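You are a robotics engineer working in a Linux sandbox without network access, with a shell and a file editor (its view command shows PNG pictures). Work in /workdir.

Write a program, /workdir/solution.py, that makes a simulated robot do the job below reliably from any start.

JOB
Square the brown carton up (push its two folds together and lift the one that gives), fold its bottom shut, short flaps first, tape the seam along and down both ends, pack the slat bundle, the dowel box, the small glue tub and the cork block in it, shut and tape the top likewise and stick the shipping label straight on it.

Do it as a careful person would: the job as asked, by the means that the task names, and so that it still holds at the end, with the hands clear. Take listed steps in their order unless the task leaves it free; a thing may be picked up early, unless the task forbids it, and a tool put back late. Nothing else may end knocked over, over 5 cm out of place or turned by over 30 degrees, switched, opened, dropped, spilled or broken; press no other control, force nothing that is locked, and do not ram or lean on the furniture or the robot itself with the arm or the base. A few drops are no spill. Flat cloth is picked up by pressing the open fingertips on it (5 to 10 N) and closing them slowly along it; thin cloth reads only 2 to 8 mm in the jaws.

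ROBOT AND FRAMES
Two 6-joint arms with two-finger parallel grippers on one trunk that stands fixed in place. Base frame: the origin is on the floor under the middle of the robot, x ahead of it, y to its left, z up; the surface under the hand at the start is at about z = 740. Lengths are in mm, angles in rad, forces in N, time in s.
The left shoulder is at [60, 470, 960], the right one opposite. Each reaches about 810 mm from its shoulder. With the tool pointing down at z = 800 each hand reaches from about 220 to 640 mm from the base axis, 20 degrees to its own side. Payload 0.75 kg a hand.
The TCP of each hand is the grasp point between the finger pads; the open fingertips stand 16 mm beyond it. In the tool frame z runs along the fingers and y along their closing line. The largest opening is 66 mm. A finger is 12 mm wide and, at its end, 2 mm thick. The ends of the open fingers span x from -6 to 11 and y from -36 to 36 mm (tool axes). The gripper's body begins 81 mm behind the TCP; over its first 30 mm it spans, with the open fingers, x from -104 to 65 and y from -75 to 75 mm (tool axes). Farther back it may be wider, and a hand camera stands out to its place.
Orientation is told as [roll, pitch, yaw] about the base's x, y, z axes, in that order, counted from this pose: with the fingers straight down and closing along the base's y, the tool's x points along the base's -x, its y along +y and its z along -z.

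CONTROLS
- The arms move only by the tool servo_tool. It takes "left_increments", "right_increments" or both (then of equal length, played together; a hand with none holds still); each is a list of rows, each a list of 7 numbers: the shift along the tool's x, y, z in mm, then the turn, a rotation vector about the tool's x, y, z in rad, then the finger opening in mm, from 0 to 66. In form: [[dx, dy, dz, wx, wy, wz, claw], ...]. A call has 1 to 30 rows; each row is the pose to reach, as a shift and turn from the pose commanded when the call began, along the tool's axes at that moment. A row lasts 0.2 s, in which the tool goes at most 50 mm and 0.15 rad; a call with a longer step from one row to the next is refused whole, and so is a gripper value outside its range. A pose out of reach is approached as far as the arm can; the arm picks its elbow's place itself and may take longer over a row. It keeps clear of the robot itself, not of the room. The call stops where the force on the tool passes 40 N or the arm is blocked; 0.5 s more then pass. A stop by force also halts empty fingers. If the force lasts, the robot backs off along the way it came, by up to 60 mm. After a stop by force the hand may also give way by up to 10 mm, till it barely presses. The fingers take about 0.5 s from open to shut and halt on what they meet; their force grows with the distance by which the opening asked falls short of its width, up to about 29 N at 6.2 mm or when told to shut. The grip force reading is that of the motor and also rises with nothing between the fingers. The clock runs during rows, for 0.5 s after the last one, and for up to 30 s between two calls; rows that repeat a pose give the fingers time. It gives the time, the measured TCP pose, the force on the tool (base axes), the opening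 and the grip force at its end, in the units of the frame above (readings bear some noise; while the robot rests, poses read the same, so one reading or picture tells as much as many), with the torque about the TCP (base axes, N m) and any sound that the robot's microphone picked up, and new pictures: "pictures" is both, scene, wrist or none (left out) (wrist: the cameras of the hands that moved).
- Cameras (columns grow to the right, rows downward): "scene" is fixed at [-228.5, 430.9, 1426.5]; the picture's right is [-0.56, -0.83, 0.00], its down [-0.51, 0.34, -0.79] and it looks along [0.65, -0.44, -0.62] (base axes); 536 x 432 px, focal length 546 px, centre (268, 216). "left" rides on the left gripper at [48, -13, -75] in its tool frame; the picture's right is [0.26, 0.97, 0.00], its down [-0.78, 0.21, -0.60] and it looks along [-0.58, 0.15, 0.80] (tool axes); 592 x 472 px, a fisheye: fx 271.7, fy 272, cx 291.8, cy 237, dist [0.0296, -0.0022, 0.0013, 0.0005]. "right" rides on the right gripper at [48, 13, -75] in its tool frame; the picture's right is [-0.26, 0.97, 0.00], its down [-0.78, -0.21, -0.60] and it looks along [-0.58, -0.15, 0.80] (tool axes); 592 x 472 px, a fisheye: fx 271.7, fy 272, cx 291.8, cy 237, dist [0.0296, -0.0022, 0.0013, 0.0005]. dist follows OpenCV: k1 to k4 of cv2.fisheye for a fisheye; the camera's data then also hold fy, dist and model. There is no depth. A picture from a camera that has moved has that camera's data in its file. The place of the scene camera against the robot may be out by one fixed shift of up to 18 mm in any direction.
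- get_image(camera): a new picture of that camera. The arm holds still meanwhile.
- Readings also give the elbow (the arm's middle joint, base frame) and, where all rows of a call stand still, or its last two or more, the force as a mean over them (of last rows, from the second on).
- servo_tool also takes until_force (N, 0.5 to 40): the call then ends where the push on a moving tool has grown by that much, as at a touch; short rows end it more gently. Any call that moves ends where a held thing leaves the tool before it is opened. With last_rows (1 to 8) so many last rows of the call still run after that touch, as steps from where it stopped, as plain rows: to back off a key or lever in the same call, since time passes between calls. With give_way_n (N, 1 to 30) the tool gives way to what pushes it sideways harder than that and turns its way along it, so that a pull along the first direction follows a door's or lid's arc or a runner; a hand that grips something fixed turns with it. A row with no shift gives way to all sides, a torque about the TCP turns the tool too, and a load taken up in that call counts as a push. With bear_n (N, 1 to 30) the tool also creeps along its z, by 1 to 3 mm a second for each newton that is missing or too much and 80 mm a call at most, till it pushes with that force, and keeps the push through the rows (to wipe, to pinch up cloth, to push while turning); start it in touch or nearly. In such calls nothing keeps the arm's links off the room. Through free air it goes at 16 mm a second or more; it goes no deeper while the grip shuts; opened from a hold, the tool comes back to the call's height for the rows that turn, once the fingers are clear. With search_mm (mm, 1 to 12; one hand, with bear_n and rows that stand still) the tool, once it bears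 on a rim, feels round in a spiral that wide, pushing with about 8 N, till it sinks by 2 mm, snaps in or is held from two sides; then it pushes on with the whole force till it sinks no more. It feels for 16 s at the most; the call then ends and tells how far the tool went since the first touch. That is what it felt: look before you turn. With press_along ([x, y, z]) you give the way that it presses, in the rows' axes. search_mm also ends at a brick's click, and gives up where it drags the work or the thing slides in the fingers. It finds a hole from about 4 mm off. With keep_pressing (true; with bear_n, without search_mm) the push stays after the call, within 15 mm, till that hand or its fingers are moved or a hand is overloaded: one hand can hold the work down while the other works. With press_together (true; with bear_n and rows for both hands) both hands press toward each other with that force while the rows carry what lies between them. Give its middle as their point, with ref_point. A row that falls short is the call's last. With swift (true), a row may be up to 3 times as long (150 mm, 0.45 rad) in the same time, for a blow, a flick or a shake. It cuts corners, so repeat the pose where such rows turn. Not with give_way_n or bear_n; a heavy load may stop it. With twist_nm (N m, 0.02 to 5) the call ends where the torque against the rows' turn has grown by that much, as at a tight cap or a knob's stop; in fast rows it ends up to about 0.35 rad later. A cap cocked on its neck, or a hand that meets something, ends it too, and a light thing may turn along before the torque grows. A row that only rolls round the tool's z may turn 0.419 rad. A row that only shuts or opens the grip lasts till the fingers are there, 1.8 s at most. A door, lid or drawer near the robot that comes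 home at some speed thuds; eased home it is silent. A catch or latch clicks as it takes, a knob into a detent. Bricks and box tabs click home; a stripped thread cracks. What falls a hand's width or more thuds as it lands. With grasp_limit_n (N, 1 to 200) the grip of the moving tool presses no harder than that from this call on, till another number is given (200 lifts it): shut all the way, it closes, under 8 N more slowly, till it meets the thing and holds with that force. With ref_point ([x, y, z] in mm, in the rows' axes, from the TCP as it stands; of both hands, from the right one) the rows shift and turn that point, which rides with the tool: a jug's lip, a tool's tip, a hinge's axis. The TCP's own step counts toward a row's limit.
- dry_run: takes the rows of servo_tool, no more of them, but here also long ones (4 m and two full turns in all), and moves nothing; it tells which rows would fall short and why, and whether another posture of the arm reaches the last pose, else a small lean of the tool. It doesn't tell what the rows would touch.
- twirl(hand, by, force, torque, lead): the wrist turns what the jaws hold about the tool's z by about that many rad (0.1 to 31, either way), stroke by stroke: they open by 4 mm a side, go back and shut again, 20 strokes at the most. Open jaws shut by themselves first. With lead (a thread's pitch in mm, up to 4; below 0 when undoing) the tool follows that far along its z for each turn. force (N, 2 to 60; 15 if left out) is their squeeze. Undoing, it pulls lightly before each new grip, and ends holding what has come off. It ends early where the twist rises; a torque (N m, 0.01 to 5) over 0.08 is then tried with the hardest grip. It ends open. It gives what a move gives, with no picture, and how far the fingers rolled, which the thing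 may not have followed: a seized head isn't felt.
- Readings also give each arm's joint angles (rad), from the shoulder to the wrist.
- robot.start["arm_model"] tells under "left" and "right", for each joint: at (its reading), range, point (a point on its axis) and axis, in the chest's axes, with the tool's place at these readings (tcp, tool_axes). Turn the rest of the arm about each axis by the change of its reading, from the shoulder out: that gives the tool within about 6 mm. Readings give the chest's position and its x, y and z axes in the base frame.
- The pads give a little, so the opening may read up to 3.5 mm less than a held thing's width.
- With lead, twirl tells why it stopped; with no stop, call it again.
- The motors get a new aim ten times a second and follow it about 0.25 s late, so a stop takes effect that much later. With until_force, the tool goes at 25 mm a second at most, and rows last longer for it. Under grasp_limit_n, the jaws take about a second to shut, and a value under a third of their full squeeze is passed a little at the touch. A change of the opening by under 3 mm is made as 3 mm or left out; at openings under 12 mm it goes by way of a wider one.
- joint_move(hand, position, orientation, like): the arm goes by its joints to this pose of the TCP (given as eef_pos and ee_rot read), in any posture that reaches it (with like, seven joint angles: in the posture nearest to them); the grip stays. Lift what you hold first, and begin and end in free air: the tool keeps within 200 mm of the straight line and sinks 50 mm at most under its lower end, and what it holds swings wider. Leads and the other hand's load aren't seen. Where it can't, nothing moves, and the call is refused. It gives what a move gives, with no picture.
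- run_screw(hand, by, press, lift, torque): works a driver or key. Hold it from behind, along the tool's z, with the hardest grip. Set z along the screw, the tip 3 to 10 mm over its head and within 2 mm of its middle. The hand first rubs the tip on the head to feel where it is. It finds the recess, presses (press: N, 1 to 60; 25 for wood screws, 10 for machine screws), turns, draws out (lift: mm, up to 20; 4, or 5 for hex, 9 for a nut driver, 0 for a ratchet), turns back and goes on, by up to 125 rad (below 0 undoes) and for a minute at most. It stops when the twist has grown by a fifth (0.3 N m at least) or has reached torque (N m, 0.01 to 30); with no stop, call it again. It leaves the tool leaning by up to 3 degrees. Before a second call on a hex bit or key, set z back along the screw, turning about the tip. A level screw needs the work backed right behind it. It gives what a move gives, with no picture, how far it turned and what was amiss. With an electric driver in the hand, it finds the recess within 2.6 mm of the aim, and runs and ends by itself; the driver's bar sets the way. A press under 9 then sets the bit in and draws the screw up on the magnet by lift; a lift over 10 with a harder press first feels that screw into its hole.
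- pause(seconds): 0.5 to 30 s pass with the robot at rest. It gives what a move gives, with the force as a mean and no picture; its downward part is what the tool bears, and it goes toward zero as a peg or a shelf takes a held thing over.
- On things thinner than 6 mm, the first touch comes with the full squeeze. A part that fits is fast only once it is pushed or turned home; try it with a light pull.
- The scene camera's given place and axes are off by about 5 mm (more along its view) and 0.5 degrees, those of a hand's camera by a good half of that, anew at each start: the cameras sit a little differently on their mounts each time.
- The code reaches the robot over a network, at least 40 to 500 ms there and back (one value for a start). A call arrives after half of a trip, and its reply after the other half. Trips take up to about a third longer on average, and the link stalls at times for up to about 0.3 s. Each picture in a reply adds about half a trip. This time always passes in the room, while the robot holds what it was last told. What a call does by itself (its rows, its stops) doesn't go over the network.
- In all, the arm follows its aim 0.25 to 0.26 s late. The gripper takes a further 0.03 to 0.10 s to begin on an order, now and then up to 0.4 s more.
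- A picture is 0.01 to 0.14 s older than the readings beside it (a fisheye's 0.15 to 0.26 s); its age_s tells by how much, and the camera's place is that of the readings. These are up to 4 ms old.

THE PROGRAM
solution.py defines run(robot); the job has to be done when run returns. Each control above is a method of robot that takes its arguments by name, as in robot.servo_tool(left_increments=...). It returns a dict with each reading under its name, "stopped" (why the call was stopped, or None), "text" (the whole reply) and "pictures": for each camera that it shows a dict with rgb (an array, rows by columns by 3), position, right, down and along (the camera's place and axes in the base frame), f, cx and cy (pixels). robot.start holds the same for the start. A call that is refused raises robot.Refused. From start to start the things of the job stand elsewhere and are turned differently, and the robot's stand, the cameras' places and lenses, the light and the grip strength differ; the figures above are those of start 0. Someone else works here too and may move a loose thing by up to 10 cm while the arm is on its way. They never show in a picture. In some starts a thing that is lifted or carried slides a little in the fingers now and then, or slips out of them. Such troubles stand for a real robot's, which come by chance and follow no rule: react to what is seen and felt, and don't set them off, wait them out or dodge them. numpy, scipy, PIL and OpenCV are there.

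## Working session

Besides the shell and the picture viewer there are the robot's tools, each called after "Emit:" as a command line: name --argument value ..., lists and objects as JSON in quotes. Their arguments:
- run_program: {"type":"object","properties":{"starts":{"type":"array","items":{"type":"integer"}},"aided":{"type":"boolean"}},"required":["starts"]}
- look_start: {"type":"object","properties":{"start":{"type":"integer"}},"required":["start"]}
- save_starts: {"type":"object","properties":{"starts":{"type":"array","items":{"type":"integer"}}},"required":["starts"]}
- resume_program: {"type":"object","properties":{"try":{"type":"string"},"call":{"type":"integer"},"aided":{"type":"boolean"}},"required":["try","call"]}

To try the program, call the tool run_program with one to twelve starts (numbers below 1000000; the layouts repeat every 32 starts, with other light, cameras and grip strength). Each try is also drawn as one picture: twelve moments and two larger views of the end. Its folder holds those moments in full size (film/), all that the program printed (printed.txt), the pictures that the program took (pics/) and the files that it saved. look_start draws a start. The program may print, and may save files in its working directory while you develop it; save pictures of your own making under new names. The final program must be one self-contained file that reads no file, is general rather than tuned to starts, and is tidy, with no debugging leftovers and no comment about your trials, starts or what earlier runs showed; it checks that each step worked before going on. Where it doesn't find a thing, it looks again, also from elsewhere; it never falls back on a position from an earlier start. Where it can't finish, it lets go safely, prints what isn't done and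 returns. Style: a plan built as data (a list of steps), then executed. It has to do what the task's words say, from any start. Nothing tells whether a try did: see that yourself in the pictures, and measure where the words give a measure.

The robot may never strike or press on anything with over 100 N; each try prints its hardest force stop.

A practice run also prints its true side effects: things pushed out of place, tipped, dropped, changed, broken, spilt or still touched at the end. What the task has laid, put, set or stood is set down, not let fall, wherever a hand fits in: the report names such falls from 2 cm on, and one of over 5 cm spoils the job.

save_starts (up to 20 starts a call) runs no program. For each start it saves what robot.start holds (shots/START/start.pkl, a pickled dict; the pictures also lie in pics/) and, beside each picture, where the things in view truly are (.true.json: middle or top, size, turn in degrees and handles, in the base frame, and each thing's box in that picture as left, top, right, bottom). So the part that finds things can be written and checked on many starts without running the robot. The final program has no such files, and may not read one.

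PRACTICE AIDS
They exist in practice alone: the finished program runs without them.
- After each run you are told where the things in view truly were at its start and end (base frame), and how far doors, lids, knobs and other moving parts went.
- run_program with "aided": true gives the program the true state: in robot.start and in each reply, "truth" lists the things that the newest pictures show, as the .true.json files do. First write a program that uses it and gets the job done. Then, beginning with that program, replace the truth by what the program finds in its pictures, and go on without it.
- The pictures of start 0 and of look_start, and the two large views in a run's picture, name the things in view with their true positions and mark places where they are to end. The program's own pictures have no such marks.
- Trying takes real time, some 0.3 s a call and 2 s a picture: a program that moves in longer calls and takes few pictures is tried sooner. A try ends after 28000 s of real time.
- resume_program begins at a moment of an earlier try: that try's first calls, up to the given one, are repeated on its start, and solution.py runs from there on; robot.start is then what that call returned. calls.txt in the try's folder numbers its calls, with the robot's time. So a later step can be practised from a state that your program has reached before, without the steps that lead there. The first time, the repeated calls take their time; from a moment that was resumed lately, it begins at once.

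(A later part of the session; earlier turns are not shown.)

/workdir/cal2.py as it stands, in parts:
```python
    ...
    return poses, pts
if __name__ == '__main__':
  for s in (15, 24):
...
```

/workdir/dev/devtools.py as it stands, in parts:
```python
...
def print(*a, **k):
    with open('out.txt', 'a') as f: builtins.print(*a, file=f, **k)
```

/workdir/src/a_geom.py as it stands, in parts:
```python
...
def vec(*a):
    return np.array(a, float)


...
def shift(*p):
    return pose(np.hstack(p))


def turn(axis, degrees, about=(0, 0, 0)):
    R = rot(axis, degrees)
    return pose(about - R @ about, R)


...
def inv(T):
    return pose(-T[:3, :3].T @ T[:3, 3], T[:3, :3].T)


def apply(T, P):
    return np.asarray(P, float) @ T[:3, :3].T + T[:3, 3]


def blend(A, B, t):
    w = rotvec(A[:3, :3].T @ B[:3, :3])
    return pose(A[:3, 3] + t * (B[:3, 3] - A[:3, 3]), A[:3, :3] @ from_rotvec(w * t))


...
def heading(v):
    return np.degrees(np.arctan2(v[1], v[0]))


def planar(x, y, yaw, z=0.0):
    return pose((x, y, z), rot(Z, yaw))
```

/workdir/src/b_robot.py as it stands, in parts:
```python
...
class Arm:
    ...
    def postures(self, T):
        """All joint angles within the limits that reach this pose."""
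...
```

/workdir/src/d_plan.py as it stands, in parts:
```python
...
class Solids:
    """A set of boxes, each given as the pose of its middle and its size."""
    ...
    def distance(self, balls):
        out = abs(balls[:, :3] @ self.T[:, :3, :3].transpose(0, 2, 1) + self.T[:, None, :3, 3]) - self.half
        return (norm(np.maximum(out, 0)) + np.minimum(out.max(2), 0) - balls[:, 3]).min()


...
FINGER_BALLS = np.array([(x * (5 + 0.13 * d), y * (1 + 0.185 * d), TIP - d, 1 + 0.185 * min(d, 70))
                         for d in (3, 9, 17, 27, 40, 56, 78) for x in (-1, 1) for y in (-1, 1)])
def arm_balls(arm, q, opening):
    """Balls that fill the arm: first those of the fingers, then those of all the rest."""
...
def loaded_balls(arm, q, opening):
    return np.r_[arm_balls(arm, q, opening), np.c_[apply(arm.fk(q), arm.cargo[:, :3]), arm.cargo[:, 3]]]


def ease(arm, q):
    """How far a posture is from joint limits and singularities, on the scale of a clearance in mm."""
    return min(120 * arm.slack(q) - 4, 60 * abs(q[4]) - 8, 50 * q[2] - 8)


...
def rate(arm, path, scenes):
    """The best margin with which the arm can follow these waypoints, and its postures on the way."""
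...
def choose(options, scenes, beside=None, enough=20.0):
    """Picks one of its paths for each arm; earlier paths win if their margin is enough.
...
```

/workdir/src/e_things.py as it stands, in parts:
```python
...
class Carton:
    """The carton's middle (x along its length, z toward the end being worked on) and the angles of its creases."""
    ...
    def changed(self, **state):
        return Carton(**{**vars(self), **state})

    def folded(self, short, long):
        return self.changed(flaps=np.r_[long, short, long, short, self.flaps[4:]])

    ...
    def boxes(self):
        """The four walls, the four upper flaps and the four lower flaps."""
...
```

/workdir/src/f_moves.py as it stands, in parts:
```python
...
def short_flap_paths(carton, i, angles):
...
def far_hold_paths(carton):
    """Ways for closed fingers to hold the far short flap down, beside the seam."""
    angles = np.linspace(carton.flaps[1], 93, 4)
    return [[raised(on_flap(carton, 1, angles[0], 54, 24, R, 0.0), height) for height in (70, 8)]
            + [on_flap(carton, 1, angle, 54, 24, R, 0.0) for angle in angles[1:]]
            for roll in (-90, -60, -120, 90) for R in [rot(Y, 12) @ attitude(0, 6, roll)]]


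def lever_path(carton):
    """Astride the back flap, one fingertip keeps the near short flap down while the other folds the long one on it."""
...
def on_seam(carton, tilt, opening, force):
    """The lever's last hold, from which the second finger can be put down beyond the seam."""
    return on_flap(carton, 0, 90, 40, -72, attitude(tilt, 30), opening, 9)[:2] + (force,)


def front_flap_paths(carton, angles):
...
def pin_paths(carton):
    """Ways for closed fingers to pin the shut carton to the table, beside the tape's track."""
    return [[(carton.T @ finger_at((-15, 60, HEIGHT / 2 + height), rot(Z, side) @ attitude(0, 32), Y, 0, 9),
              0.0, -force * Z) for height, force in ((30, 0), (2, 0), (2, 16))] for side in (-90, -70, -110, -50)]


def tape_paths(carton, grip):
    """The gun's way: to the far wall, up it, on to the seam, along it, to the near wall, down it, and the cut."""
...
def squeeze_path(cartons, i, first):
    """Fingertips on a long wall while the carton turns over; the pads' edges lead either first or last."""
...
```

```bash
cd /workdir && cat o2.py dev/x1_square.py dev/x1_stand.py dev/x2.py dev/x4_long.py dev/x5_tape.py dev/x6.py
```

```text
import glob, pickle, os, json, sys
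for f in sorted(glob.glob('/workdir/src/*.py')): exec(compile(open(f).read(), f, 'exec'))
np.set_printoptions(precision=2, suppress=True, linewidth=200)
def shot(s):
    d = pickle.load(open(f'/workdir/shots/{s}/start.pkl', 'rb')); th = {}
    for c in ['scene', 'left', 'right']:
        for t in json.load(open(f'/workdir/shots/{s}/pics/000_{c}.true.json'))['things']: th.setdefault(t['name'], dict(t))
    return d, th
def rundir(n=None, s='*'):
    if n is None: n = max(int(d.split('_')[0]) for d in os.listdir('/workdir/runs'))
    return sorted(glob.glob(f"/workdir/runs/{int(n):03d}_start{s}") or glob.glob(f"/workdir/runs/{int(n):03d}_*"))[0]
def runlog(n=None, s='*'): return pickle.load(open(rundir(n, s) + '/log.pkl', 'rb'))
def save(im, n='a'): cv2.imwrite(f'/workdir/v/{n}.png', im[..., ::-1] if im.ndim == 3 else im)
def tile(ims, cols):
    H=max(i.shape[0] for i in ims); W=max(i.shape[1] for i in ims); cols=min(cols,len(ims)); rows=(len(ims)+cols-1)//cols
    M=np.zeros((rows*H,cols*W,3),np.uint8)
    for k,i in enumerate(ims): M[k//cols*H:k//cols*H+i.shape[0],k%cols*W:k%cols*W+i.shape[1]]=i if i.ndim==3 else i[...,None]
    return M
_d = shot(15)[0]; LA, RA = Arm('left', _d), Arm('right', _d)
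def views_of(n=None, s='*'):
    out = []
    for k, c, d in runlog(n, s):
        if k == 'view':
            v = object.__new__(View); v.__dict__.update(d); v.call = c; v.arm = {'left': LA, 'right': RA}.get(v.name); out.append(v)
    return out
def label(im, t):
    im = np.ascontiguousarray(im).copy(); cv2.putText(im, str(t), (3, 14), 0, .5, (255, 255, 0), 1); return im
def panels(T, wall=2, flaps={}):
    """dict name -> (pose, size) ; pose origin at panel centre"""
    out = {}; t = 3.5
    P = T @ shift(-110, 0, t / 2)
    for name, w, a in (('f', 220, wall), ('r', 150, 180 - wall), ('b', 220, wall), ('l', 150, 0)):
        M = P @ shift(w / 2, 0, -t / 2); h = 45.5 if w == 220 else 42
        out[name + 'w'] = (M, vec(w, 2 * h, t))
        for e, s in (('b', -1), ('t', 1)):
            out[name + e + 'f'] = (M @ shift(0, s * h, 0) @ turn(X, s * flaps.get(name + e + 'f', 0)) @ shift(0, s * 37.5, 0), vec(w - 6, 75, t))
        P = P @ shift(w, 0, 0) @ turn(Y, -a)
    return out
def draw_box(im, v, T, size, col=(0, 255, 0), sc=1):
    c = np.array([[x, y, z] for x in (-.5, .5) for y in (-.5, .5) for z in (-.5, .5)]) * size
    for i in range(8):
        for k in (1, 2, 4):
            if not i & k:
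                p = (v.project(apply(T, np.linspace(c[i], c[i | k], 12))) + .5) * sc - .5
                cv2.polylines(im, [np.clip(p * 16, -1e6, 1e6).astype(np.int32)], False, col, 1, cv2.LINE_AA, 4)
def up(im, sc): return cv2.resize(im, None, fx=sc, fy=sc, interpolation=cv2.INTER_CUBIC if sc > 1 else cv2.INTER_AREA)
def show(n, calls, cols=3, sc=1, crop=None, s='*'):
    ims = []
    for v in views_of(n, s):
        if calls is None or v.call in calls:
            im = v.rgb if crop is None else v.rgb[crop[1]:crop[3], crop[0]:crop[2]]
            ims.append(label(up(im, sc), f'{v.call}{v.name}'))
    save(tile(ims, cols))
def rectify(v, T, x0, x1, y0, y1, sc=3, grid=20):
    xs, ys = np.arange(x0, x1, 1 / sc), np.arange(y1, y0, -1 / sc)
    G = np.stack([*np.meshgrid(xs, ys), np.zeros((len(ys), len(xs)))], -1)
    uv = v.project(apply(T, G)).astype(np.float32); im = cv2.remap(v.rgb, uv[..., 0], uv[..., 1], cv2.INTER_CUBIC)
    if grid:
        for x in range(int(np.ceil(x0 / grid)) * grid, int(x1), grid):
            cv2.putText(im, str(x), (int((x - x0) * sc) - 8, 10), 0, .35, (255, 255, 0), 1)
            for y in range(int(np.ceil(y0 / grid)) * grid, int(y1), grid):
                cv2.circle(im, (int((x - x0) * sc), int((y1 - y) * sc)), 1, (0, 255, 0), -1)
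                cv2.putText(im, str(y), (0, int((y1 - y) * sc) + 4), 0, .35, (255, 255, 0), 1)
    return im
RR = lambda t: axes(vec(0, sind(t), -cosd(t)), x=-X)
def wall(): return TRUTH['brown carton left wall']['now'], TRUTH['brown carton back wall']['now']
def square(j):
    b = j.bot; L, R = b.arms
    RL = RR(-35)
    pad = lambda y, z, t=15: tip_at(vec(433, y, z), RR(t)) @ shift(0, 33, 0)
    b.move({L: [(tip_at(vec(433, 215, 850), RL), 0), tip_at(vec(433, 200, 755), RL)], R: [(pad(-205, 880), 66), pad(-200, 760)]}, hold=2)
    b.move({L: [tip_at(vec(433, 192, 741), RL)], R: [pad(-200, 740)]}, step=4, hold=3)
    print('table', apply(L.now, Z * TIP), apply(R.now, (0, -33, TIP)))
    for z in (748, 750, 752, 754):
        b.go(R, pad(-198, z), step=6, hold=1); b.go(R, pad(-176, z), step=6, hold=1)
        print(z, 'contact', apply(R.now, (0, -33, TIP)))
        L.push, R.push = -22 * Y, 22 * Y
        b.move({R: [R.aim], L: [L.aim]}, hold=8)
        if b.go(R, pad(-176, z + 20), step=4, hold=3): break
        st(z, L, R); b.look(R); tr(wall())
        if wall()[1] < 176: return
        L.push, R.push = 0 * Y, 0 * Y
        b.move({R: [pad(-176, z)], L: [L.aim]}, step=4, hold=4)
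    raise Failure('no')
def more(j):
    b = j.bot; L, R = b.arms
    dy = lambda a: -np.interp(a, (10, 98), (0, 130))
    P = lambda a, r=150: tip_at(vec(436, -32 + dy(a) - r * cosd(a), 746 + r * sind(a)), RR(15 + min(a, 100) / 4)) @ shift(0, 33, 0)
    tip = apply(L.aim, Z * TIP); Q = lambda a: tip_at(tip + (0, dy(a), 2), RR(-np.interp(a, (45, 85), (35, 48))))
    L.push, R.push = -6 * Y, 6 * Y
    A = (20, 30, 45); b.move({R: list(map(P, A)), L: list(map(Q, A))}, step=6)
    L.push, R.push = -6 * Y, 3 * Y - 8 * Z
    A = (60, 70, 82, 90, 98); b.move({R: list(map(P, A)), L: list(map(Q, A))}, step=8, hold=2); st(98, L, R); b.look(R); tr(wall())
    R.push = -10 * Z; L.push = 0 * Y; b.move({L: [L.aim], R: [R.aim]}, hold=3)
    b.go(L, shift(0, 15, 3) @ L.aim, shift(0, 130, 40) @ L.aim, shift(0, 250, 150) @ L.aim, step=15); b.look(L); tr(wall())
    R.push = -5 * Z
    b.go(R, *map(P, (105, 110, 120, 130, 140)), step=8, hold=2); st(140, R); b.look(L); tr(wall())
    b.go(R, *map(P, (130, 120, 110, 100)), step=8, hold=2); st(100, R); b.look(L); tr(wall())
    R.push = 0 * Z; b.go(R, P(95, 152), P(88, 170), P(80, 230), step=6, hold=2); b.look(L); tr(wall()); b.look()
def run(link): run_steps(link, Job, 'cal square more')
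def stand(j):
    b = j.bot; L, R = b.arms
    for a in b.arms: a.push = 0 * Z
    c = see(j); goal = planar(410, -55, -45, 742 + 120.5)
    high = pose((*c.T[:2, 3], 890), c.T[:3, :3])
    over = shift(0, 0, 60) @ goal
    Ts = [c.T, c.T, high, shift(0, 0, 40) @ blend(high, over, .33), shift(0, 0, 40) @ blend(high, over, .67), over, goal, goal]
    print(Ts[4][2, 2])
    cs = [c.changed(T=T) for T in Ts]; scenes = [Solids(things() + x.boxes()) for x in cs]
    backs = (62, 0, 0, 0, 0, 0, 0, 70)
    plans = [(psi, r) for psi in (0, 20, -20, 35, -35, 45, -45) for r in (1, -1)]
    paths = [[x.walls()[0][0] @ pose((psi * .6, 1.75, 100), rot(Y, psi) @ axes(-Z, y=r * Y)) @ shift(0, 0, -k) for x, k in zip(cs, backs)] for psi, r in plans]
    for p in paths: p[0] = turn(Y, 8, apply(p[0], Z * TIP)) @ p[0]
    for a in b.arms: print(a.name, [round(rate(a, p, 30, scenes)[0]) if rate(a, p, 30, scenes)[1] else None for p in paths])
    travel(b, R, HOME, scenes[0])
    A = max(b.arms, key=lambda a: choose({a: (30, paths)}, scenes)[0])
    i, = approach(b, {A: (30, paths)}, scenes, scenes[0]); print(plans[i]); P = paths[i]
    b.go(A, P[0], hold=1); b.settle(A); b.go(A, P[1], step=15, hold=2); see(j, 'in', A.name[0]); b.go(A, 0., hold=4); st('grip', A); see(j, 'grip', 's' + A.name[0])
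    b.go(A, P[2], step=15, hold=2); see(j, 'up', 's' + A.name[0])
    b.go(A, *P[3:6], step=20, hold=2); j.carton = cs[5]; k = see(j, 'over', 's' + A.name[0])
    D = pose(P[5][:3, 3], over[:3, :3] @ k.T[:3, :3].T) @ shift(-P[5][:3, 3])
    G = inv(D @ k.T) @ D @ P[5]
    b.go(A, over @ G, hold=2); see(j, 'level', 's' + A.name[0])
    b.go(A, goal @ G, step=8, hold=2); st('down', A); see(j, 'down', 's' + A.name[0])
    b.go(A, 40., hold=4); b.go(A, A.aim @ shift(0, 0, -110)); j.carton = cs[-1]; j.carton = see(j, 'free')
def run(link): run_steps(link, Job, 'cal square more stand')
def on_flap(c, i, phi, r, tilt, lean, roll, opening, back=0, spin=0, side=0):
    """the outer finger's pad edge on the flap"""
    W = c.walls()[i][0] @ shift(side, BOARD / 2, HEIGHT / 2 - BOARD * (i % 2))
    p = rot(X, phi) @ vec(0, BOARD / 2 + back + 2 * max(0, -cosd(phi + tilt)), r)
    return W @ pose(p, rot(X, phi) @ rot(Y, spin) @ rot(X, -tilt - phi)) @ tip_at(-Y * opening / 2, rot(Z, roll) @ rot(Y, lean) @ DOWN)
def short(j):
    b = j.bot; L, R = b.arms
    c0 = j.carton; c = c0.changed(corner=90)
    tilt = lambda p: np.interp(p, (0, 45, 90, 143, 158), (22, 28, 28, 10, 0))
    rad = lambda p: np.interp(p, (75, 120, 143), (62, 42, 31))
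    A = (0, 0, 45, 90, 120, 143)
    scenes = [Solids(things() + c.folded(p, 0).boxes()) for p in A]
    wall = {L: 3, R: 1}
    plans = [(l, r, s) for s in (0, 20, -20, 35, -35) for l in (0, -8, -14) for r in (0, 180)]
    F = lambda a, pl, p, k=0: on_flap(c, wall[a], p, rad(p), tilt(p), np.interp(p, (90, 130), (0, pl[0])), pl[1], 22, k, np.interp(p, (0, 60), (pl[2], 0)))
    paths = {a: [[shift(0, 0, 22) @ F(a, pl, 0, 8)] + [F(a, pl, p) for p in A[1:]] for pl in plans] for a in b.arms}
    ii = approach(b, {a: (22, paths[a]) for a in b.arms}, scenes, scenes[0])
    pl = {a: plans[i] for a, i in zip(b.arms, ii)}; print(pl.values())
    def both(tag): print(tag, [((a.now - a.aim)[:3, 3] @ c.T[:3, :3]).round(0) for a in b.arms], [(a.force @ c.T[:3, :3]).round(0) for a in b.arms], end=''); return see(j, '', 'lr')
    def to(ps, k=0): b.move({a: [F(a, pl[a], p, k) for p in ps] for a in b.arms}, step=6, hold=2)
    b.settle(L, R); to([0], 5)
    N = lambda a, p: -c.walls()[wall[a]][0][:3, :3] @ rot(X, p)[:, 1] * min(p / 25, 1) * 300 / rad(p)
    def fold(p0, p1, f0=1, f1=1):
        n = 2 + int(abs(p1 - p0) / 6)
        b.move({a: [(F(a, pl[a], p), N(a, p) * f) for p, f in zip(np.linspace(p0, p1, n), np.linspace(f0, f1, n))] for a in b.arms}, step=6, hold=2)
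    fold(0, 90); both(90); fold(90, 128); both(128); fold(128, 60, 1, 0); both('back')
    for t in (30, 120):
        fold(60, 128, 0, 1); both(128)
        for _ in range(t // 30): b.call('pause', seconds=30)
        both(t); fold(128, 60, 1, 0); both('back')
    for _ in range(6): fold(60, 128, 0, 1); fold(128, 60, 1, 0)
    both('cycled')
    for p in (148, 158):
        fold(60, p, 0, 1); both(p); fold(p, 60, 1, 0); both('back')
    b.move({a: [a.aim @ shift(0, 0, -25)] for a in b.arms}); j.carton = see(j, 'free')
def run(link): run_steps(link, Job, 'cal square more stand short')
def long(j):
    b = j.bot; L, R = b.arms
    c = j.carton; S = 80
    wall = {L: 0, R: 2}; rad = {L: 62, R: 50}; side = {L: 62, R: -42}; op = {L: 26, R: 32}
    sx = {a: -abs(side[a]) * (c.walls()[wall[a]][0][:3, 0] @ c.T[:3, 0]) for a in b.arms}
    tilt = lambda a, p: np.interp(p, (0, 45, 90), (22, 30, 22 if a is L else 42))
    A = (0, 0, 45, 70, 90)
    scenes = [Solids(things() + c.folded(S, p).boxes()) for p in A]
    plans = [(r, s, e) for s in (0, 20, -20, 35, -35) for e in (0, 20, -20) for r in (0, 180)]
    O = lambda a, p: op[a] if a is L or p < 65 else 0.
    F = lambda a, pl, p, k=0: on_flap(c, wall[a], p, rad[a], tilt(a, p), 0, pl[0], O(a, p), k, np.interp(p, (20, 80), pl[1:]), sx[a])
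    N = lambda a, p: -c.walls()[wall[a]][0][:3, :3] @ rot(X, p)[:, 1] * min(p / 25, 1) * 450 / rad[a]
    def hold(pl): return c.T @ tip_at(vec(-62, 0, 47.25 + 3), axes(vec(sind(30), 0, -cosd(30)), y=F(L, pl, 90)[:3, 1] @ c.T[:3, 1] * Y))
    paths = {a: [[shift(0, 0, 90 - rad[a]) @ F(a, pl, 0, 8)] + [F(a, pl, p) for p in A[1:]] + [hold(pl) if a is L else F(a, pl, 90)] for pl in plans] for a in b.arms}
    keep = [i for i, p in enumerate(paths[L]) if p[-1][2, 0] < 0]
    ii = approach(b, {L: (26, [paths[L][i] for i in keep]), R: (0, paths[R])}, scenes + scenes[-1:], scenes[0])
    pl = {L: plans[keep[ii[0]]], R: plans[ii[1]]}; print(pl.values())
    def both(tag): print(tag, [((a.now - a.aim)[:3, 3] @ c.T[:3, :3]).round(0) for a in b.arms], [(a.force @ c.T[:3, :3]).round(0) for a in b.arms], end=''); return see(j, '', 'lr')
    def to(ps, k=0): b.move({a: [(F(a, pl[a], p, k), N(a, p), O(a, p)) for p in ps] for a in b.arms}, step=6, hold=2)
    b.go(R, 32.); b.settle(L, R); to([0], 5)
    last = 0
    for p in (10, 20, 35, 60, 90):
        to(np.linspace(last, p, 2 + int(abs(p - last) / 5))); last = p; k = both(p)
        if abs(k.T[2, 3] - c.T[2, 3]) > 6 or k.corner < 75: raise Failure('sank')
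    b.go(L, (hold(pl[L]), -9 * Z, 28.), step=8); b.move({L: [-18 * Z], R: [0 * Z]}, hold=2); both('hold')
    b.go(R, shift(0, 0, 20) @ R.aim, R.aim @ shift(0, 0, -80)); j.carton = both('left only'); b.look()
def run(link): run_steps(link, Job, 'cal square more stand short long')
def gpick1(j):
    b = j.bot; L, R = b.arms
    b.look(); G = j.gun_home = true_pose('red tape gun'); gun_now()
    sc = Solids(things('red tape gun') + j.carton.boxes())
    if not R.synced: b.jump(R, R.q)
    P = G @ pose(vec(-44, -17, 3), axes(vec(1, 0, -1), y=-Y))
    U = lambda h: shift(0, 0, h) @ P
    approach(b, {R: (40, [[U(60), P]])}, [sc, sc], Solids(things() + j.carton.boxes()))
    b.go(R, U(35), hold=2); b.settle(R); b.look(R); b.go(R, P, step=12, hold=2); b.settle(R)
    b.go(R, 0., hold=4); st('grip', R)
    j.grip = j.grip0 = inv(P) @ G
    def rel():
        b.look(R); t = TRUTH['red tape gun']; a, h = apply(inv(R.now @ j.grip0), [t['centre'] + BIAS, t['handles'][0] + BIAS]); piv = np.degrees(np.arctan2(h[2] - a[2], a[0] - h[0])); print('  rel', a.round(), h.round(), round(piv, 1)); return piv
    rel()
    R.load = (0.38, apply(j.grip, (5, 0, 0))); R.cargo = np.c_[apply(j.grip, GUN_BALLS[:, :3]), GUN_BALLS[:, 3]]
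    b.go(R, U(30), step=8, hold=2); rel(); b.go(R, U(70), step=8, hold=2); rel(); b.go(R, U(130), step=12, hold=2); st('up', R); rel()
    b.call('pause', seconds=15); j.grip = j.grip0 @ turn(Y, rel(), vec(-44, -17, 3)); b.look()
def shower(j):
    b = j.bot; L, R = b.arms; c = j.carton
    def show(tag, cams='r'):
        print(tag, ((R.now - R.aim)[:3, 3] @ c.T[:3, :3]).round(0), apply(inv(c.T) @ R.now @ j.grip, ROLLER).round(), (R.force @ c.T[:3, :3]).round(), R.width, end='')
        if cams: see(j, '', cams)
        else: print()
    return show
def tape1(j):
    b = j.bot; L, R = b.arms; c = j.carton; u = c.T[:3, 0]; show = shower(j)
    R.load = (0.45, R.load[1])
    B = np.array([(35 + 32 * cosd(a), 8 + 32 * sind(a), 0, 32) for a in range(0, 360, 60)] + GUN_BALLS[1:].tolist()); R.cargo = np.c_[apply(j.grip, B[:, :3]), B[:, 3]]
    sc = Solids(things('red tape gun') + c.boxes())
    path = [H(j, 150, -10, 8), H(j, 125, -10, 8), H(j, 125, 59, 8), H(j, 0, 59, 15), H(j, -125, 59, 45), H(j, -125, -8, 50)]
    approach(b, {R: (0, [path])}, [sc] * len(path), sc); show('at', ''); b.settle(R)
    b.go(R, H(j, 126, -10, 8), -10 * u, step=6, hold=3); show('press')
    for z in (8, 26, 42): b.go(R, H(j, 126, z, 8), step=5, hold=2); show(z, '')
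    b.go(R, 0 * Z, H(j, 128, 64, 8), H(j, 108, 64, 8), H(j, 108, 59, 8), -14 * Z, step=5, hold=2); show('corner')
    b.go(R, H(j, 35, 59, 10), step=6, hold=2); show('top2')
def tape2(j):
    b = j.bot; L, R = b.arms; c = j.carton; u = c.T[:3, 0]; show = shower(j)
    sc = Solids(things('red tape gun') + c.boxes())
    b.go(L, 0 * Z, L.aim @ shift(0, 0, -60), step=10)
    Rs = [c.T[:3, :3] @ rot(Z, az) @ rot(Y, t) @ rot(Z, r) @ DOWN for t in (30, 20) for az in (100, 120, 140) for r in (180, 135, 225)]
    paths = [[tip_at(apply(c.T, (-15, 60, z)), Q) for z in (75, 50)] for Q in Rs]
    gun = [(c.T @ shift(-100, -20, 200), vec(400, 100, 300))]
    i, = approach(b, {L: (0, paths)}, [Solids(c.boxes() + gun)] * 2, sc)
    b.go(L, paths[i][1], -16 * Z, step=6, hold=2)
    b.go(R, H(j, -30, 59, 12), H(j, -110, 59, 12), step=8, hold=2); show('end', 'rl')
    b.go(R, 0 * Z, H(j, -112, 63, 12), H(j, -130, 62, 45), H(j, -132, 46, 52), step=8, hold=2); show('over', 'rl')
    b.go(R, H(j, -126, 46, 52), 8 * u, step=5, hold=2); show('wall')
    for z in (25, 0): b.go(R, H(j, -126, z, 52), step=5, hold=2); show(z, '')
def cut(j):
    b = j.bot; L, R = b.arms; c = j.carton; u = c.T[:3, 0]; show = shower(j)
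    for th in (46, 40, 34):
        b.go(R, H(j, -126, 0, th), step=5, hold=2); show(th, '')
    b.go(R, (H(j, -150, 0, 34), 0 * Z), H(j, -150, 100, 20), H(j, 0, 130, 10), H(j, 190, 100, 0), step=15, hold=2); show('far', 'rs')
def run(link): run_steps(link, Job, 'cal square more stand short long gpick tape1 tape2 cut gback inspect')
TIPS = np.array([(x, y, 0) for x in (-6, 8) for y in (-14, 14)])
def on_wall(c, i, s, lean, swing, back=0):
    R = rot(Z, swing) @ axes(-Y, x=s * Z) @ rot(Y, -lean)
    return c.walls()[i][0] @ tip_at(vec(0, BOARD + back - (TIPS @ R.T)[:, 1].min(), -30), R)
def flip(j):
    b = j.bot; L, R = b.arms; c = j.carton; wall = {L: 0, R: 2}
    air = planar(430, -10, -15, 925 + 30); goal = planar(410, 30, -20, 742 + 47.25) @ turn(Y, 180); found = []
    for way, s in itertools.product((1, -1), (1, -1)):
        Ts = [c.T, c.T, planar(415, -45, -30, 863 + 70)] + [air @ turn(Y, way * a, vec(0, 0, -30)) for a in range(0, 181, 30)] + [shift(0, 0, 70) @ goal, goal, goal]
        cs = [c.changed(T=T) for T in Ts]; scenes = [Solids(things() + x.boxes()) for x in cs]
        backs = [30] + [0] * 11 + [30]; leans = [42, 42, 25] + [8] * 7 + [-15, -32, -32]
        paths = {a: [[on_wall(x, wall[a], s * a.side, u, w * min(u, 0) / 32, k) for x, u, k in zip(cs, leans[::s * a.side], backs)] for w in (0, 25, -25)] for a in b.arms}
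        options = {a: (24, paths[a]) for a in b.arms}
        print(way, s, [[round(max(-99, rate(a, p, 24, scenes)[0])) for p in paths[a]] for a in b.arms])
        found.append((choose(options, scenes)[0], options, scenes, paths, cs, Ts))
    _, options, scenes, paths, cs, Ts = max(found, key=lambda f: f[0])
    ii = approach(b, options, scenes, scenes[0]); P = {a: paths[a][i] for a, i in zip(b.arms, ii)}
    F = lambda a, k, f=11: -f * cs[k].walls()[wall[a]][0][:3, 1]
    def to(ks, tag, step=12):
        b.move({a: [(P[a][k], F(a, k)) for k in ks] for a in P}, step=step, hold=2)
        print(tag, [(a.now - a.aim)[:3, 3].round() for a in P], Ts[ks[-1]][:3, 3].round(), end=''); k = see(j)
        if norm(k.T[:3, 3] - Ts[ks[-1]][:3, 3]) > 40 and 'DRY' not in globals(): raise Failure('lost')
    b.move({a: [P[a][0]] for a in P}, hold=1); b.settle(L, R)
    b.move({a: [P[a][1]] + [F(a, 1, f) for f in np.linspace(0, 11, 12)] for a in P}, step=6, hold=2); see(j, 'sq')
    to([2], 'up'); to([3], 'air'); to([4, 5, 6], 90); to([7, 8, 9], 180); to([10], 'over'); to([11], 'down', 8)
    b.move({a: [0 * Z, P[a][12]] for a in P}, step=6, hold=2); j.carton = cs[-1]; j.carton = see(j, 'free')
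def run(link): run_steps(link, Job, 'cal square more stand short long gpick tape1 tape2 cut gback flip')
```

```bash
cd /workdir && cat >> o2.py <<'EOF'
def explain(options, scenes):
    """what limits each arm's best path, and the hand-hand distance"""
    tracks = []
    for arm, paths in options.items():
        rs = [rate(arm, p, scenes) for p in paths]; k = int(np.argmax([r[0] for r in rs])); m, qs = rs[k]; p = paths[k]
        print(arm.name, [round(max(-99, r[0])) for r in rs])
        if qs is None:
            for n, w in enumerate(p): print('   ', n, [(q.round(1).tolist(), round(ease(arm, q))) for q in arm.postures(w[0])])
            continue
        print('  ease', [round(ease(arm, q)) for q in qs]); print('  dist', [round(s.distance(arm_balls(arm, q, 0)[len(FINGER_BALLS):])) for q, s in zip(qs, itertools.cycle(scenes))])
        tracks.append([loaded_balls(arm, q, w[1]) for q, w in zip(qs, p)])
    if len(tracks) == 2: print('  hands', [round(d) for d in map(ball_distance, *tracks)])
EOF
cat > /tmp/t.py <<'EOF'
from o2 import *
for z in (862.5,789):
    c=Carton(planar(420,-30,-15,z),90).folded(58,0); lev=lever_path(c); hs=[p+p[-1:]*(len(lev)-len(p)) for p in far_hold_paths(c)]
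    S=lambda f: Solids(c.changed(flaps=np.r_[f,0,0,0,0]).boxes())
    explain({LA:[lev],RA:hs},[S([45,90,0,90])])
    tp=sum(tape_paths(c,inv(GUN_HOLD)),[]); RA.cargo=np.c_[apply(inv(GUN_HOLD),GUN_BALLS[:,:3]),GUN_BALLS[:,3]]
    explain({RA:[tp],LA:[[on_seam(c,0,62.,0*Z)]*10+p[-1:]*(len(tp)-10) for p in pin_paths(c)]},[S([90]*4)]); RA.cargo=np.zeros((0,4))
EOF
PYTHONPATH=. python3 /tmp/t.py
```

```text
Traceback (most recent call last):
  File "/tmp/t.py", line 1, in <module>
    from o2 import *
  File "/workdir/o2.py", line 2, in <module>
    for f in sorted(glob.glob('/workdir/src/*.py')): exec(compile(open(f).read(), f, 'exec'))
                                                     ~~~~^^^^^^^^^^^^^^^^^^^^^^^^^^^^^^^^^^^^
  File "/workdir/src/a_geom.py", line 7, in <module>
    import cv2
ModuleNotFoundError: No module named 'cv2'
```

```bash
cd /workdir && echo "PP=$PYTHONPATH"; PYTHONPATH=$PYTHONPATH:. python3 /tmp/t.py; cat > py <<'EOF'
#!/bin/bash
cd /workdir; PYTHONPATH=$PYTHONPATH:/workdir exec python3 "$@"
EOF
chmod +x py
```

```text
left [-3]
  ease [47, 40, 36, 37, 59, 52, 50, 48, 46, 44, 42, 40, 40, 42, 48, 56, 36]
  dist [110, 63, 33, 33, 23, 14, 11, 9, 5, 2, 1, 2, 2, 2, -4, 20, 36]
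right [-99, -99, -13, 7]
  ease [27, 40, 43, 45, 47, 47, 47, 47, 47, 47, 47, 47, 47, 47, 47, 47, 47]
  dist [94, 35, 20, 14, 6, 6, 6, 6, 6, 6, 6, 6, 6, 6, 6, 6, 6]
  hands [134, 108, 86, 83, 68, 42, 42, 44, 47, 49, 52, 55, 55, 55, 51, 52, 55]
right [27]
  ease [35, 42, 42, 32, 32, 24, 31, 33, 33, 47, 39, 37, 37, 37, 44, 49, 48, 48, 47, 34, 37, 42]
  dist [139, 135, 135, 170, 170, 166, 173, 174, 174, 190, 198, 201, 201, 201, 199, 179, 179, 179, 133, 165, 181, 202]
left [54, 46, 40, 35]
  ease [51, 51, 51, 51, 51, 51, 51, 51, 51, 51, 52, 52, 52, 52, 52, 52, 52, 52, 52, 52, 52, 52]
  dist [62, 62, 62, 62, 62, 62, 62, 62, 62, 62, 75, 75, 75, 75, 75, 75, 75, 75, 75, 75, 75, 75]
  hands [117, 96, 96, 117, 117, 131, 117, 114, 114, 47, -8, 3, 3, 3, 69, 80, 77, 77, 79, 64, 75, 46]
left [-3]
  ease [37, 31, 28, 29, 52, 39, 37, 35, 33, 32, 30, 27, 29, 32, 49, 50, 25]
  dist [101, 63, 33, 33, 23, 14, 11, 9, 5, 2, 1, 2, 2, 2, -4, 20, 36]
right [7, 8, -13, 7]
  ease [25, 34, 34, 34, 33, 33, 33, 33, 33, 33, 33, 33, 33, 33, 33, 33, 33]
  dist [107, 46, 28, 17, 7, 7, 7, 7, 7, 7, 7, 7, 7, 7, 7, 7, 7]
  hands [135, 109, 88, 85, 64, 29, 26, 23, 22, 20, 20, 20, 19, 19, 28, 53, 56]
right [24]
  ease [41, 37, 37, 45, 45, 42, 46, 45, 45, 34, 25, 22, 22, 23, 38, 47, 46, 46, 46, 30, 33, 30]
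  dist [139, 135, 135, 171, 171, 171, 176, 176, 176, 189, 196, 199, 199, 200, 153, 105, 105, 105, 59, 107, 107, 201]
left [44, 36, 44, 24]
  ease [42, 42, 42, 42, 42, 42, 42, 42, 42, 42, 50, 50, 50, 50, 50, 50, 50, 50, 50, 50, 50, 50]
  dist [62, 62, 62, 62, 62, 62, 62, 62, 62, 62, 75, 75, 75, 75, 75, 75, 75, 75, 75, 75, 75, 75]
  hands [117, 96, 96, 117, 117, 131, 117, 114, 114, 47, -8, 3, 3, 3, 69, 80, 77, 77, 79, 64, 75, 46]
```

```bash
cd /workdir && sed -i 's/rot(Z, side) @ attitude(0, 32), Y, 0, 9)/rot(Z, side) @ attitude(0, 44), Y, 0, 9)/' src/f_moves.py && cat > design2.py <<'EOF'
from o2 import *
def flips(c,gx,gy,gyaw):
    x,y=c.T[:2,3]; yaw=heading(c.T[:3,0]); out=[]
    air=planar(430,-10,-12,955); goal=planar(gx,gy,gyaw,789)@turn(Y,180)
    for way,first in itertools.product((1,-1),(LA,RA)):
        Ts=[c.T,c.T,blend(shift(0,0,60)@c.T,air,.4)]+[air@turn(Y,way*a,vec(0,0,-30)) for a in range(0,181,30)]+[shift(0,0,70)@goal,goal,goal]
        cs=[c.changed(T=T) for T in Ts]
        out.append(choose({a:[squeeze_path(cs,1-a.side,a is first)] for a in (LA,RA)},[Solids(k.boxes()) for k in cs])[0])
    return max(out)
def margins(x,y,yaw,z):
    c=Carton(planar(x,y,yaw,z),90); S=lambda f: Solids(c.changed(flaps=np.r_[f,0,0,0,0]).boxes())
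    A=[0,25,50,75,100]
    m0=choose({LA:short_flap_paths(c,3,A),RA:short_flap_paths(c,1,A)},[S([0,a,0,a]) for a in [0,0,*A]])[0]
    c=c.folded(58,0); lev=lever_path(c); hs=[p+p[-1:]*(len(lev)-len(p)) for p in far_hold_paths(c)]
    m1=choose({LA:[lev],RA:hs},[S([45,90,-12,90])])[0]
    A=np.linspace(0,90,5); fp=front_flap_paths(c,A)
    m2=choose({LA:[[on_seam(c,12,0.,0*Z)]*6+[on_seam(c,0,62.,0*Z)]],RA:fp},[S([90,90,a,90]) for a in [0,0,*A]])[0]
    tp=sum(tape_paths(c,inv(GUN_HOLD)),[]); RA.cargo=np.c_[apply(inv(GUN_HOLD),GUN_BALLS[:,:3]),GUN_BALLS[:,3]]
    m3=choose({RA:[tp],LA:[[on_seam(c,0,62.,0*Z)]*10+p[-1:]*(len(tp)-10) for p in pin_paths(c)]},[S([90]*4)])[0]; RA.cargo=np.zeros((0,4))
    return [m0,m1,m2,m3]+([flips(c.folded(90,90),410,30,-10)] if z>800 else [])
if __name__=='__main__':
  for yaw in (-20,-30,-40):
    for x in (390,420,450):
        print(yaw,x,' | '.join(' '.join('%2s'%(round(m) if m>-9.5 else '.') for m in margins(x,y,yaw,862.5))+' /'+' '.join('%2s'%(round(m) if m>-9.5 else '.') for m in margins(x,y,yaw,789)) for y in (-100,-60,-20,20)))
EOF
time python3 design2.py
```

```text
-20 390  8  . 12 19 20 / 8  . 12 19 |  .  2 12 19 20 / 8  2 12 19 |  .  2 12 19 20 / .  2 12  . |  .  2 12 19 20 / .  2 12  .
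-20 420  .  . 12 19 20 / 4  . 12 19 |  .  2 12 19 20 / .  2 12 19 |  .  2 12 19 20 / .  2 12 19 |  .  . 12 16 20 / .  2 12 10
-20 450  .  . 12 19 15 / .  . 12 19 |  .  2 12 19 20 / .  2 12 19 |  .  . 12 13 20 / .  2 12 19 |  .  . 12  . 20 / .  . 12 19
-30 390  8  2 12 19 19 / 9  2 11 19 |  8  2 12 19 20 / 8  2 11 19 |  .  2 12 19 20 / 8  1 12 17 |  .  2 12 19 20 / .  1  9 17
-30 420  8  2 12 17  . / 8  2 12 17 |  .  2 12 19 18 / 8  2 12 19 |  .  2 12 19 20 / .  1 12 19 |  .  2 12 19 20 / .  1 11 19
-30 450  .  2 12 17  . / .  2 12 17 |  .  2 12 17  . / .  2 12 17 |  .  2 12 19 14 / .  1 12 19 |  .  . 12 19 20 / .  1 12 19
-40 390  9  2 12 17  . / 9  1  4 14 |  8  2 12 19  0 / 9  1  6 14 |  8  2 12  . 18 / 8  1  4 15 |  .  1 12  . 20 / 8  .  5  .
-40 420  8  2 12 17  . / 9  1  7 17 |  8  2 12 17  . / 8  1  9 17 |  .  2 12  7  . / 8  1  8 18 |  .  1 12  . 11 / .  .  8  .
-40 450  8  2 12 10  . / 8  2 10 10 |  .  2 12 17  . / 8  1 12 17 |  .  2 12  9  . / .  1 11 17 |  . -6 12  .  . / .  1 12  .
real	0m16.326s
user	0m16.347s
sys	0m0.072s
```

```bash
cd /workdir && cat dev/x3.py && cat design3.py && grep -h "heard" runs/057*/out.txt | head -3
```

```text
ROLLER = vec(141.5, -51, 0)
GUN_BALLS = np.array([(35, 8, 0, 58), (138, -48, 0, 26), (120, -25, 0, 28), (85, -25, 0, 36)], float)
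def gun_pose(p, t, theta):
    """roller centre at p, travel t, handle leaning forward by theta"""
    return pose(p, axes(np.cross(Z, t), x=-cosd(theta) * Z - sind(theta) * t)) @ shift(-ROLLER)
def gpick(j):
    for _ in range(3):
        try: return gpick1(j)
        except Failure as e:
            if 'left the tool' not in str(e): raise
            b = j.bot; R = b.right; b.go(R, 45., hold=3); b.go(R, shift(0, 0, 70) @ R.aim); b.look(R)
def gpick1(j):
    b = j.bot; L, R = b.arms
    b.look(); G = j.gun_home = true_pose('red tape gun'); gun_now()
    sc = Solids(things('red tape gun') + getattr(j, 'carton', None).boxes() if hasattr(j, 'carton') else things('red tape gun') + lying().boxes())
    if not R.synced: b.jump(R, R.q)
    P = G @ pose(vec(-46, -17, 2), axes(vec(1, 0, -1), y=Y))
    U = lambda h: shift(0, 0, h) @ P
    approach(b, {R: (40, [[U(60), P]])}, [sc, sc], Solids(things() + j.carton.boxes()))
    b.go(R, U(35), hold=2); b.settle(R); b.go(R, P, step=12, hold=2); b.settle(R)
    b.go(R, 0., hold=4); st('grip', R)
    j.grip = inv(P) @ G
    R.load = (0.35, apply(j.grip, (5, 0, 0))); R.cargo = np.c_[apply(j.grip, GUN_BALLS[:, :3]), GUN_BALLS[:, 3]]
    b.go(R, U(30), step=8); b.go(R, U(150), hold=2); st('up', R)

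def H(j, x, z, th):
    c = j.carton
    return gun_pose(apply(c.T, (x, 0, z)), -c.T[:3, 0], th) @ inv(j.grip)
def tapes(): return [(n, t) for n, t in TRUTH.items() if 'tape' in n and 'gun' not in n]
def tape1(j):
    b = j.bot; L, R = b.arms; c = j.carton; u = c.T[:3, 0]
    sc = Solids(things('red tape gun') + c.boxes())
    path = [H(j, 150, -8, 22), H(j, 125, -8, 22), H(j, 125, 59, 22), H(j, 0, 59, 20), H(j, -125, 59, 45), H(j, -125, -8, 45)]
    approach(b, {R: (0, [path])}, [sc] * len(path), sc); b.settle(R)
    def show(tag): print(tag, ((R.now - R.aim)[:3, 3] @ c.T[:3, :3]).round(0), apply(inv(c.T) @ R.now @ j.grip, ROLLER).round(), (R.force @ c.T[:3, :3]).round(), tapes(), end=''); see(j, '', 'slr')
    b.go(R, H(j, 126, -8, 22), -8 * u, step=6, hold=3); show('press')
    b.go(R, H(j, 126, 35, 22), step=5, hold=2); show('up')
    b.go(R, *[(H(j, 112 + 13 * cosd(a), 45 + 13 * sind(a), 22), -4 * (u * cosd(a) + Z * sind(a))) for a in (0, 30, 60, 90)], (H(j, 100, 59, 22), -8 * Z), H(j, 70, 59, 22), step=5, hold=2); show('top')
    b.go(R, H(j, 55, 59, 12), step=5, hold=2); show('top2')

def tape2(j):
    b = j.bot; L, R = b.arms; c = j.carton; u = c.T[:3, 0]
    sc = Solids(things('red tape gun') + c.boxes())
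    def show(tag):
        print(tag, ((R.now - R.aim)[:3, 3] @ c.T[:3, :3]).round(0), apply(inv(c.T) @ R.now @ j.grip, ROLLER).round(), (R.force @ c.T[:3, :3]).round(), tapes(), end=''); see(j, '', 'sl')
        t = TRUTH['red tape gun']; print('    gun', apply(inv(R.now @ j.grip), [t['centre'] + BIAS, t['handles'][0] + BIAS]).round())
    b.go(R, -12 * Z, H(j, 35, 59, 12), step=5, hold=2)
    b.go(L, 0 * Z, L.aim @ shift(0, 0, -60), step=10); show('left off')
    Rs = [c.T[:3, :3] @ rot(Z, az) @ rot(Y, t) @ rot(Z, r) @ DOWN for t in (30, 20) for az in (100, 120, 140) for r in (180, 135, 225)]
    paths = [[tip_at(apply(c.T, (-15, 60, z)), Q) for z in (75, 50)] for Q in Rs]
    gun = [(c.T @ shift(-100, -20, 200), vec(400, 100, 300))]
    i, = approach(b, {L: (0, paths)}, [Solids(c.boxes() + gun)] * 2, sc)
    b.go(L, paths[i][1], -14 * Z, step=6, hold=2)
    b.go(R, H(j, -30, 59, 25), (H(j, -100, 59, 45), -6 * Z), step=8, hold=2); show('end')
    b.go(R, (H(j, -112, 60, 45), 0 * Z), H(j, -145, 59, 45), step=5, hold=2); show('over')
    b.go(R, H(j, -145, 35, 45), H(j, -135, 18, 45), step=5, hold=2); show('arc')
    b.go(R, H(j, -126, 12, 45), 5 * u, step=5, hold=2); show('wall')
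    b.go(R, H(j, -126, -8, 45), step=5, hold=2); show('down')
def cut(j):
    b = j.bot; L, R = b.arms; c = j.carton; u = c.T[:3, 0]
    for th in (38, 32, 26, 20):
        b.go(R, H(j, -126 - max(0, 35 - th) * .43, -8, th), step=5, hold=2); st(th, R); see(j, '', 'sl')
    b.go(R, (H(j, -150, -8, 20), 0 * Z), step=5, hold=2); st('away', R); see(j, '', 'sl')
def run(link): run_steps(link, Job, 'cal square more stand short long gpick tape1 tape2 cut')

def gback(j):
    b = j.bot; L, R = b.arms; c = j.carton
    sc = Solids(things('red tape gun') + c.boxes())
    b.go(L, 0 * Z, L.aim @ shift(0, 0, -70), step=10); travel(b, L, HOME, sc)
    P = j.gun_home @ inv(j.grip0); U = lambda h: shift(0, 0, h) @ P
    b.go(R, shift(0, 0, 60) @ R.aim)
    approach(b, {R: (0, [[U(100), P]])}, [sc, sc], sc)
    b.go(R, U(25), hold=2); b.settle(R); b.go(R, P, step=5, hold=2); st('down', R)
    R.load, R.cargo = (0, 0 * Z), np.zeros((0, 4))
    b.go(R, P, 45., hold=3); b.go(R, U(70)); b.look(R); gun_now(); print(j.gun_home[:3, 3] - BIAS, heading(j.gun_home[:3, 0]))
    sc = Solids(things() + c.boxes()); travel(b, R, HOME, sc); j.carton = see(j)
def inspect(j):
    b = j.bot; L, R = b.arms; c = j.carton; sc = Solids(things() + c.boxes())
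    h = heading(c.T[:3, 0])
    watch(b, L, apply(c.T, (-110, 0, 10)), sc, (h + 180, h + 160, h + 140), (30, 45), (170, 220))
    watch(b, R, apply(c.T, (110, 0, 10)), sc, (h, h - 20, h - 40), (30, 45), (170, 220))
    b.move({a: [a.aim] for a in b.arms}, hold=2); see(j)
def run(link): run_steps(link, Job, 'cal square more stand short long gpick tape1 tape2 cut gback inspect')
from o2 import *
sc = Solids([])
S=[shot(k)[1] for k in range(32)]
print([k for k in range(32) if 'red tape gun' not in S[k]])
for k in range(32):
    t=S[k].get('red tape gun')
    if not t: continue
    o=[]
    for s,beta in ((1,45),(-1,30),(-1,38),(-1,45)):
        grip = pose(vec(-46, -17, 2), axes(vec(sind(beta), 0, -cosd(beta)), y=s*Y)); P=pose(t['centre'],rot(Z,t['yaw']))@grip
        qs=RA.postures(P); q=max(qs,key=lambda q:ease(RA,q)) if qs else None
        o.append((round(ease(RA,q)),q[3:].round(1).tolist()) if qs else None)
    l=S[k].get('shipping label',{}); c=S[k].get('brown carton',{})
    print(k,[int(x) for x in t['centre'][:2]],int(t['yaw']),[x and x[0] for x in o],o[-1] and o[-1][1],'lab',l.get('centre',[0,0])[:2],l.get('yaw'),'cart',c.get('centre',[0,0])[:2],c.get('yaw'))
  ! 228 None ['heard: rip']
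  ! 230 None ['heard: rip']
  ! 231 None ['heard: rip']
```

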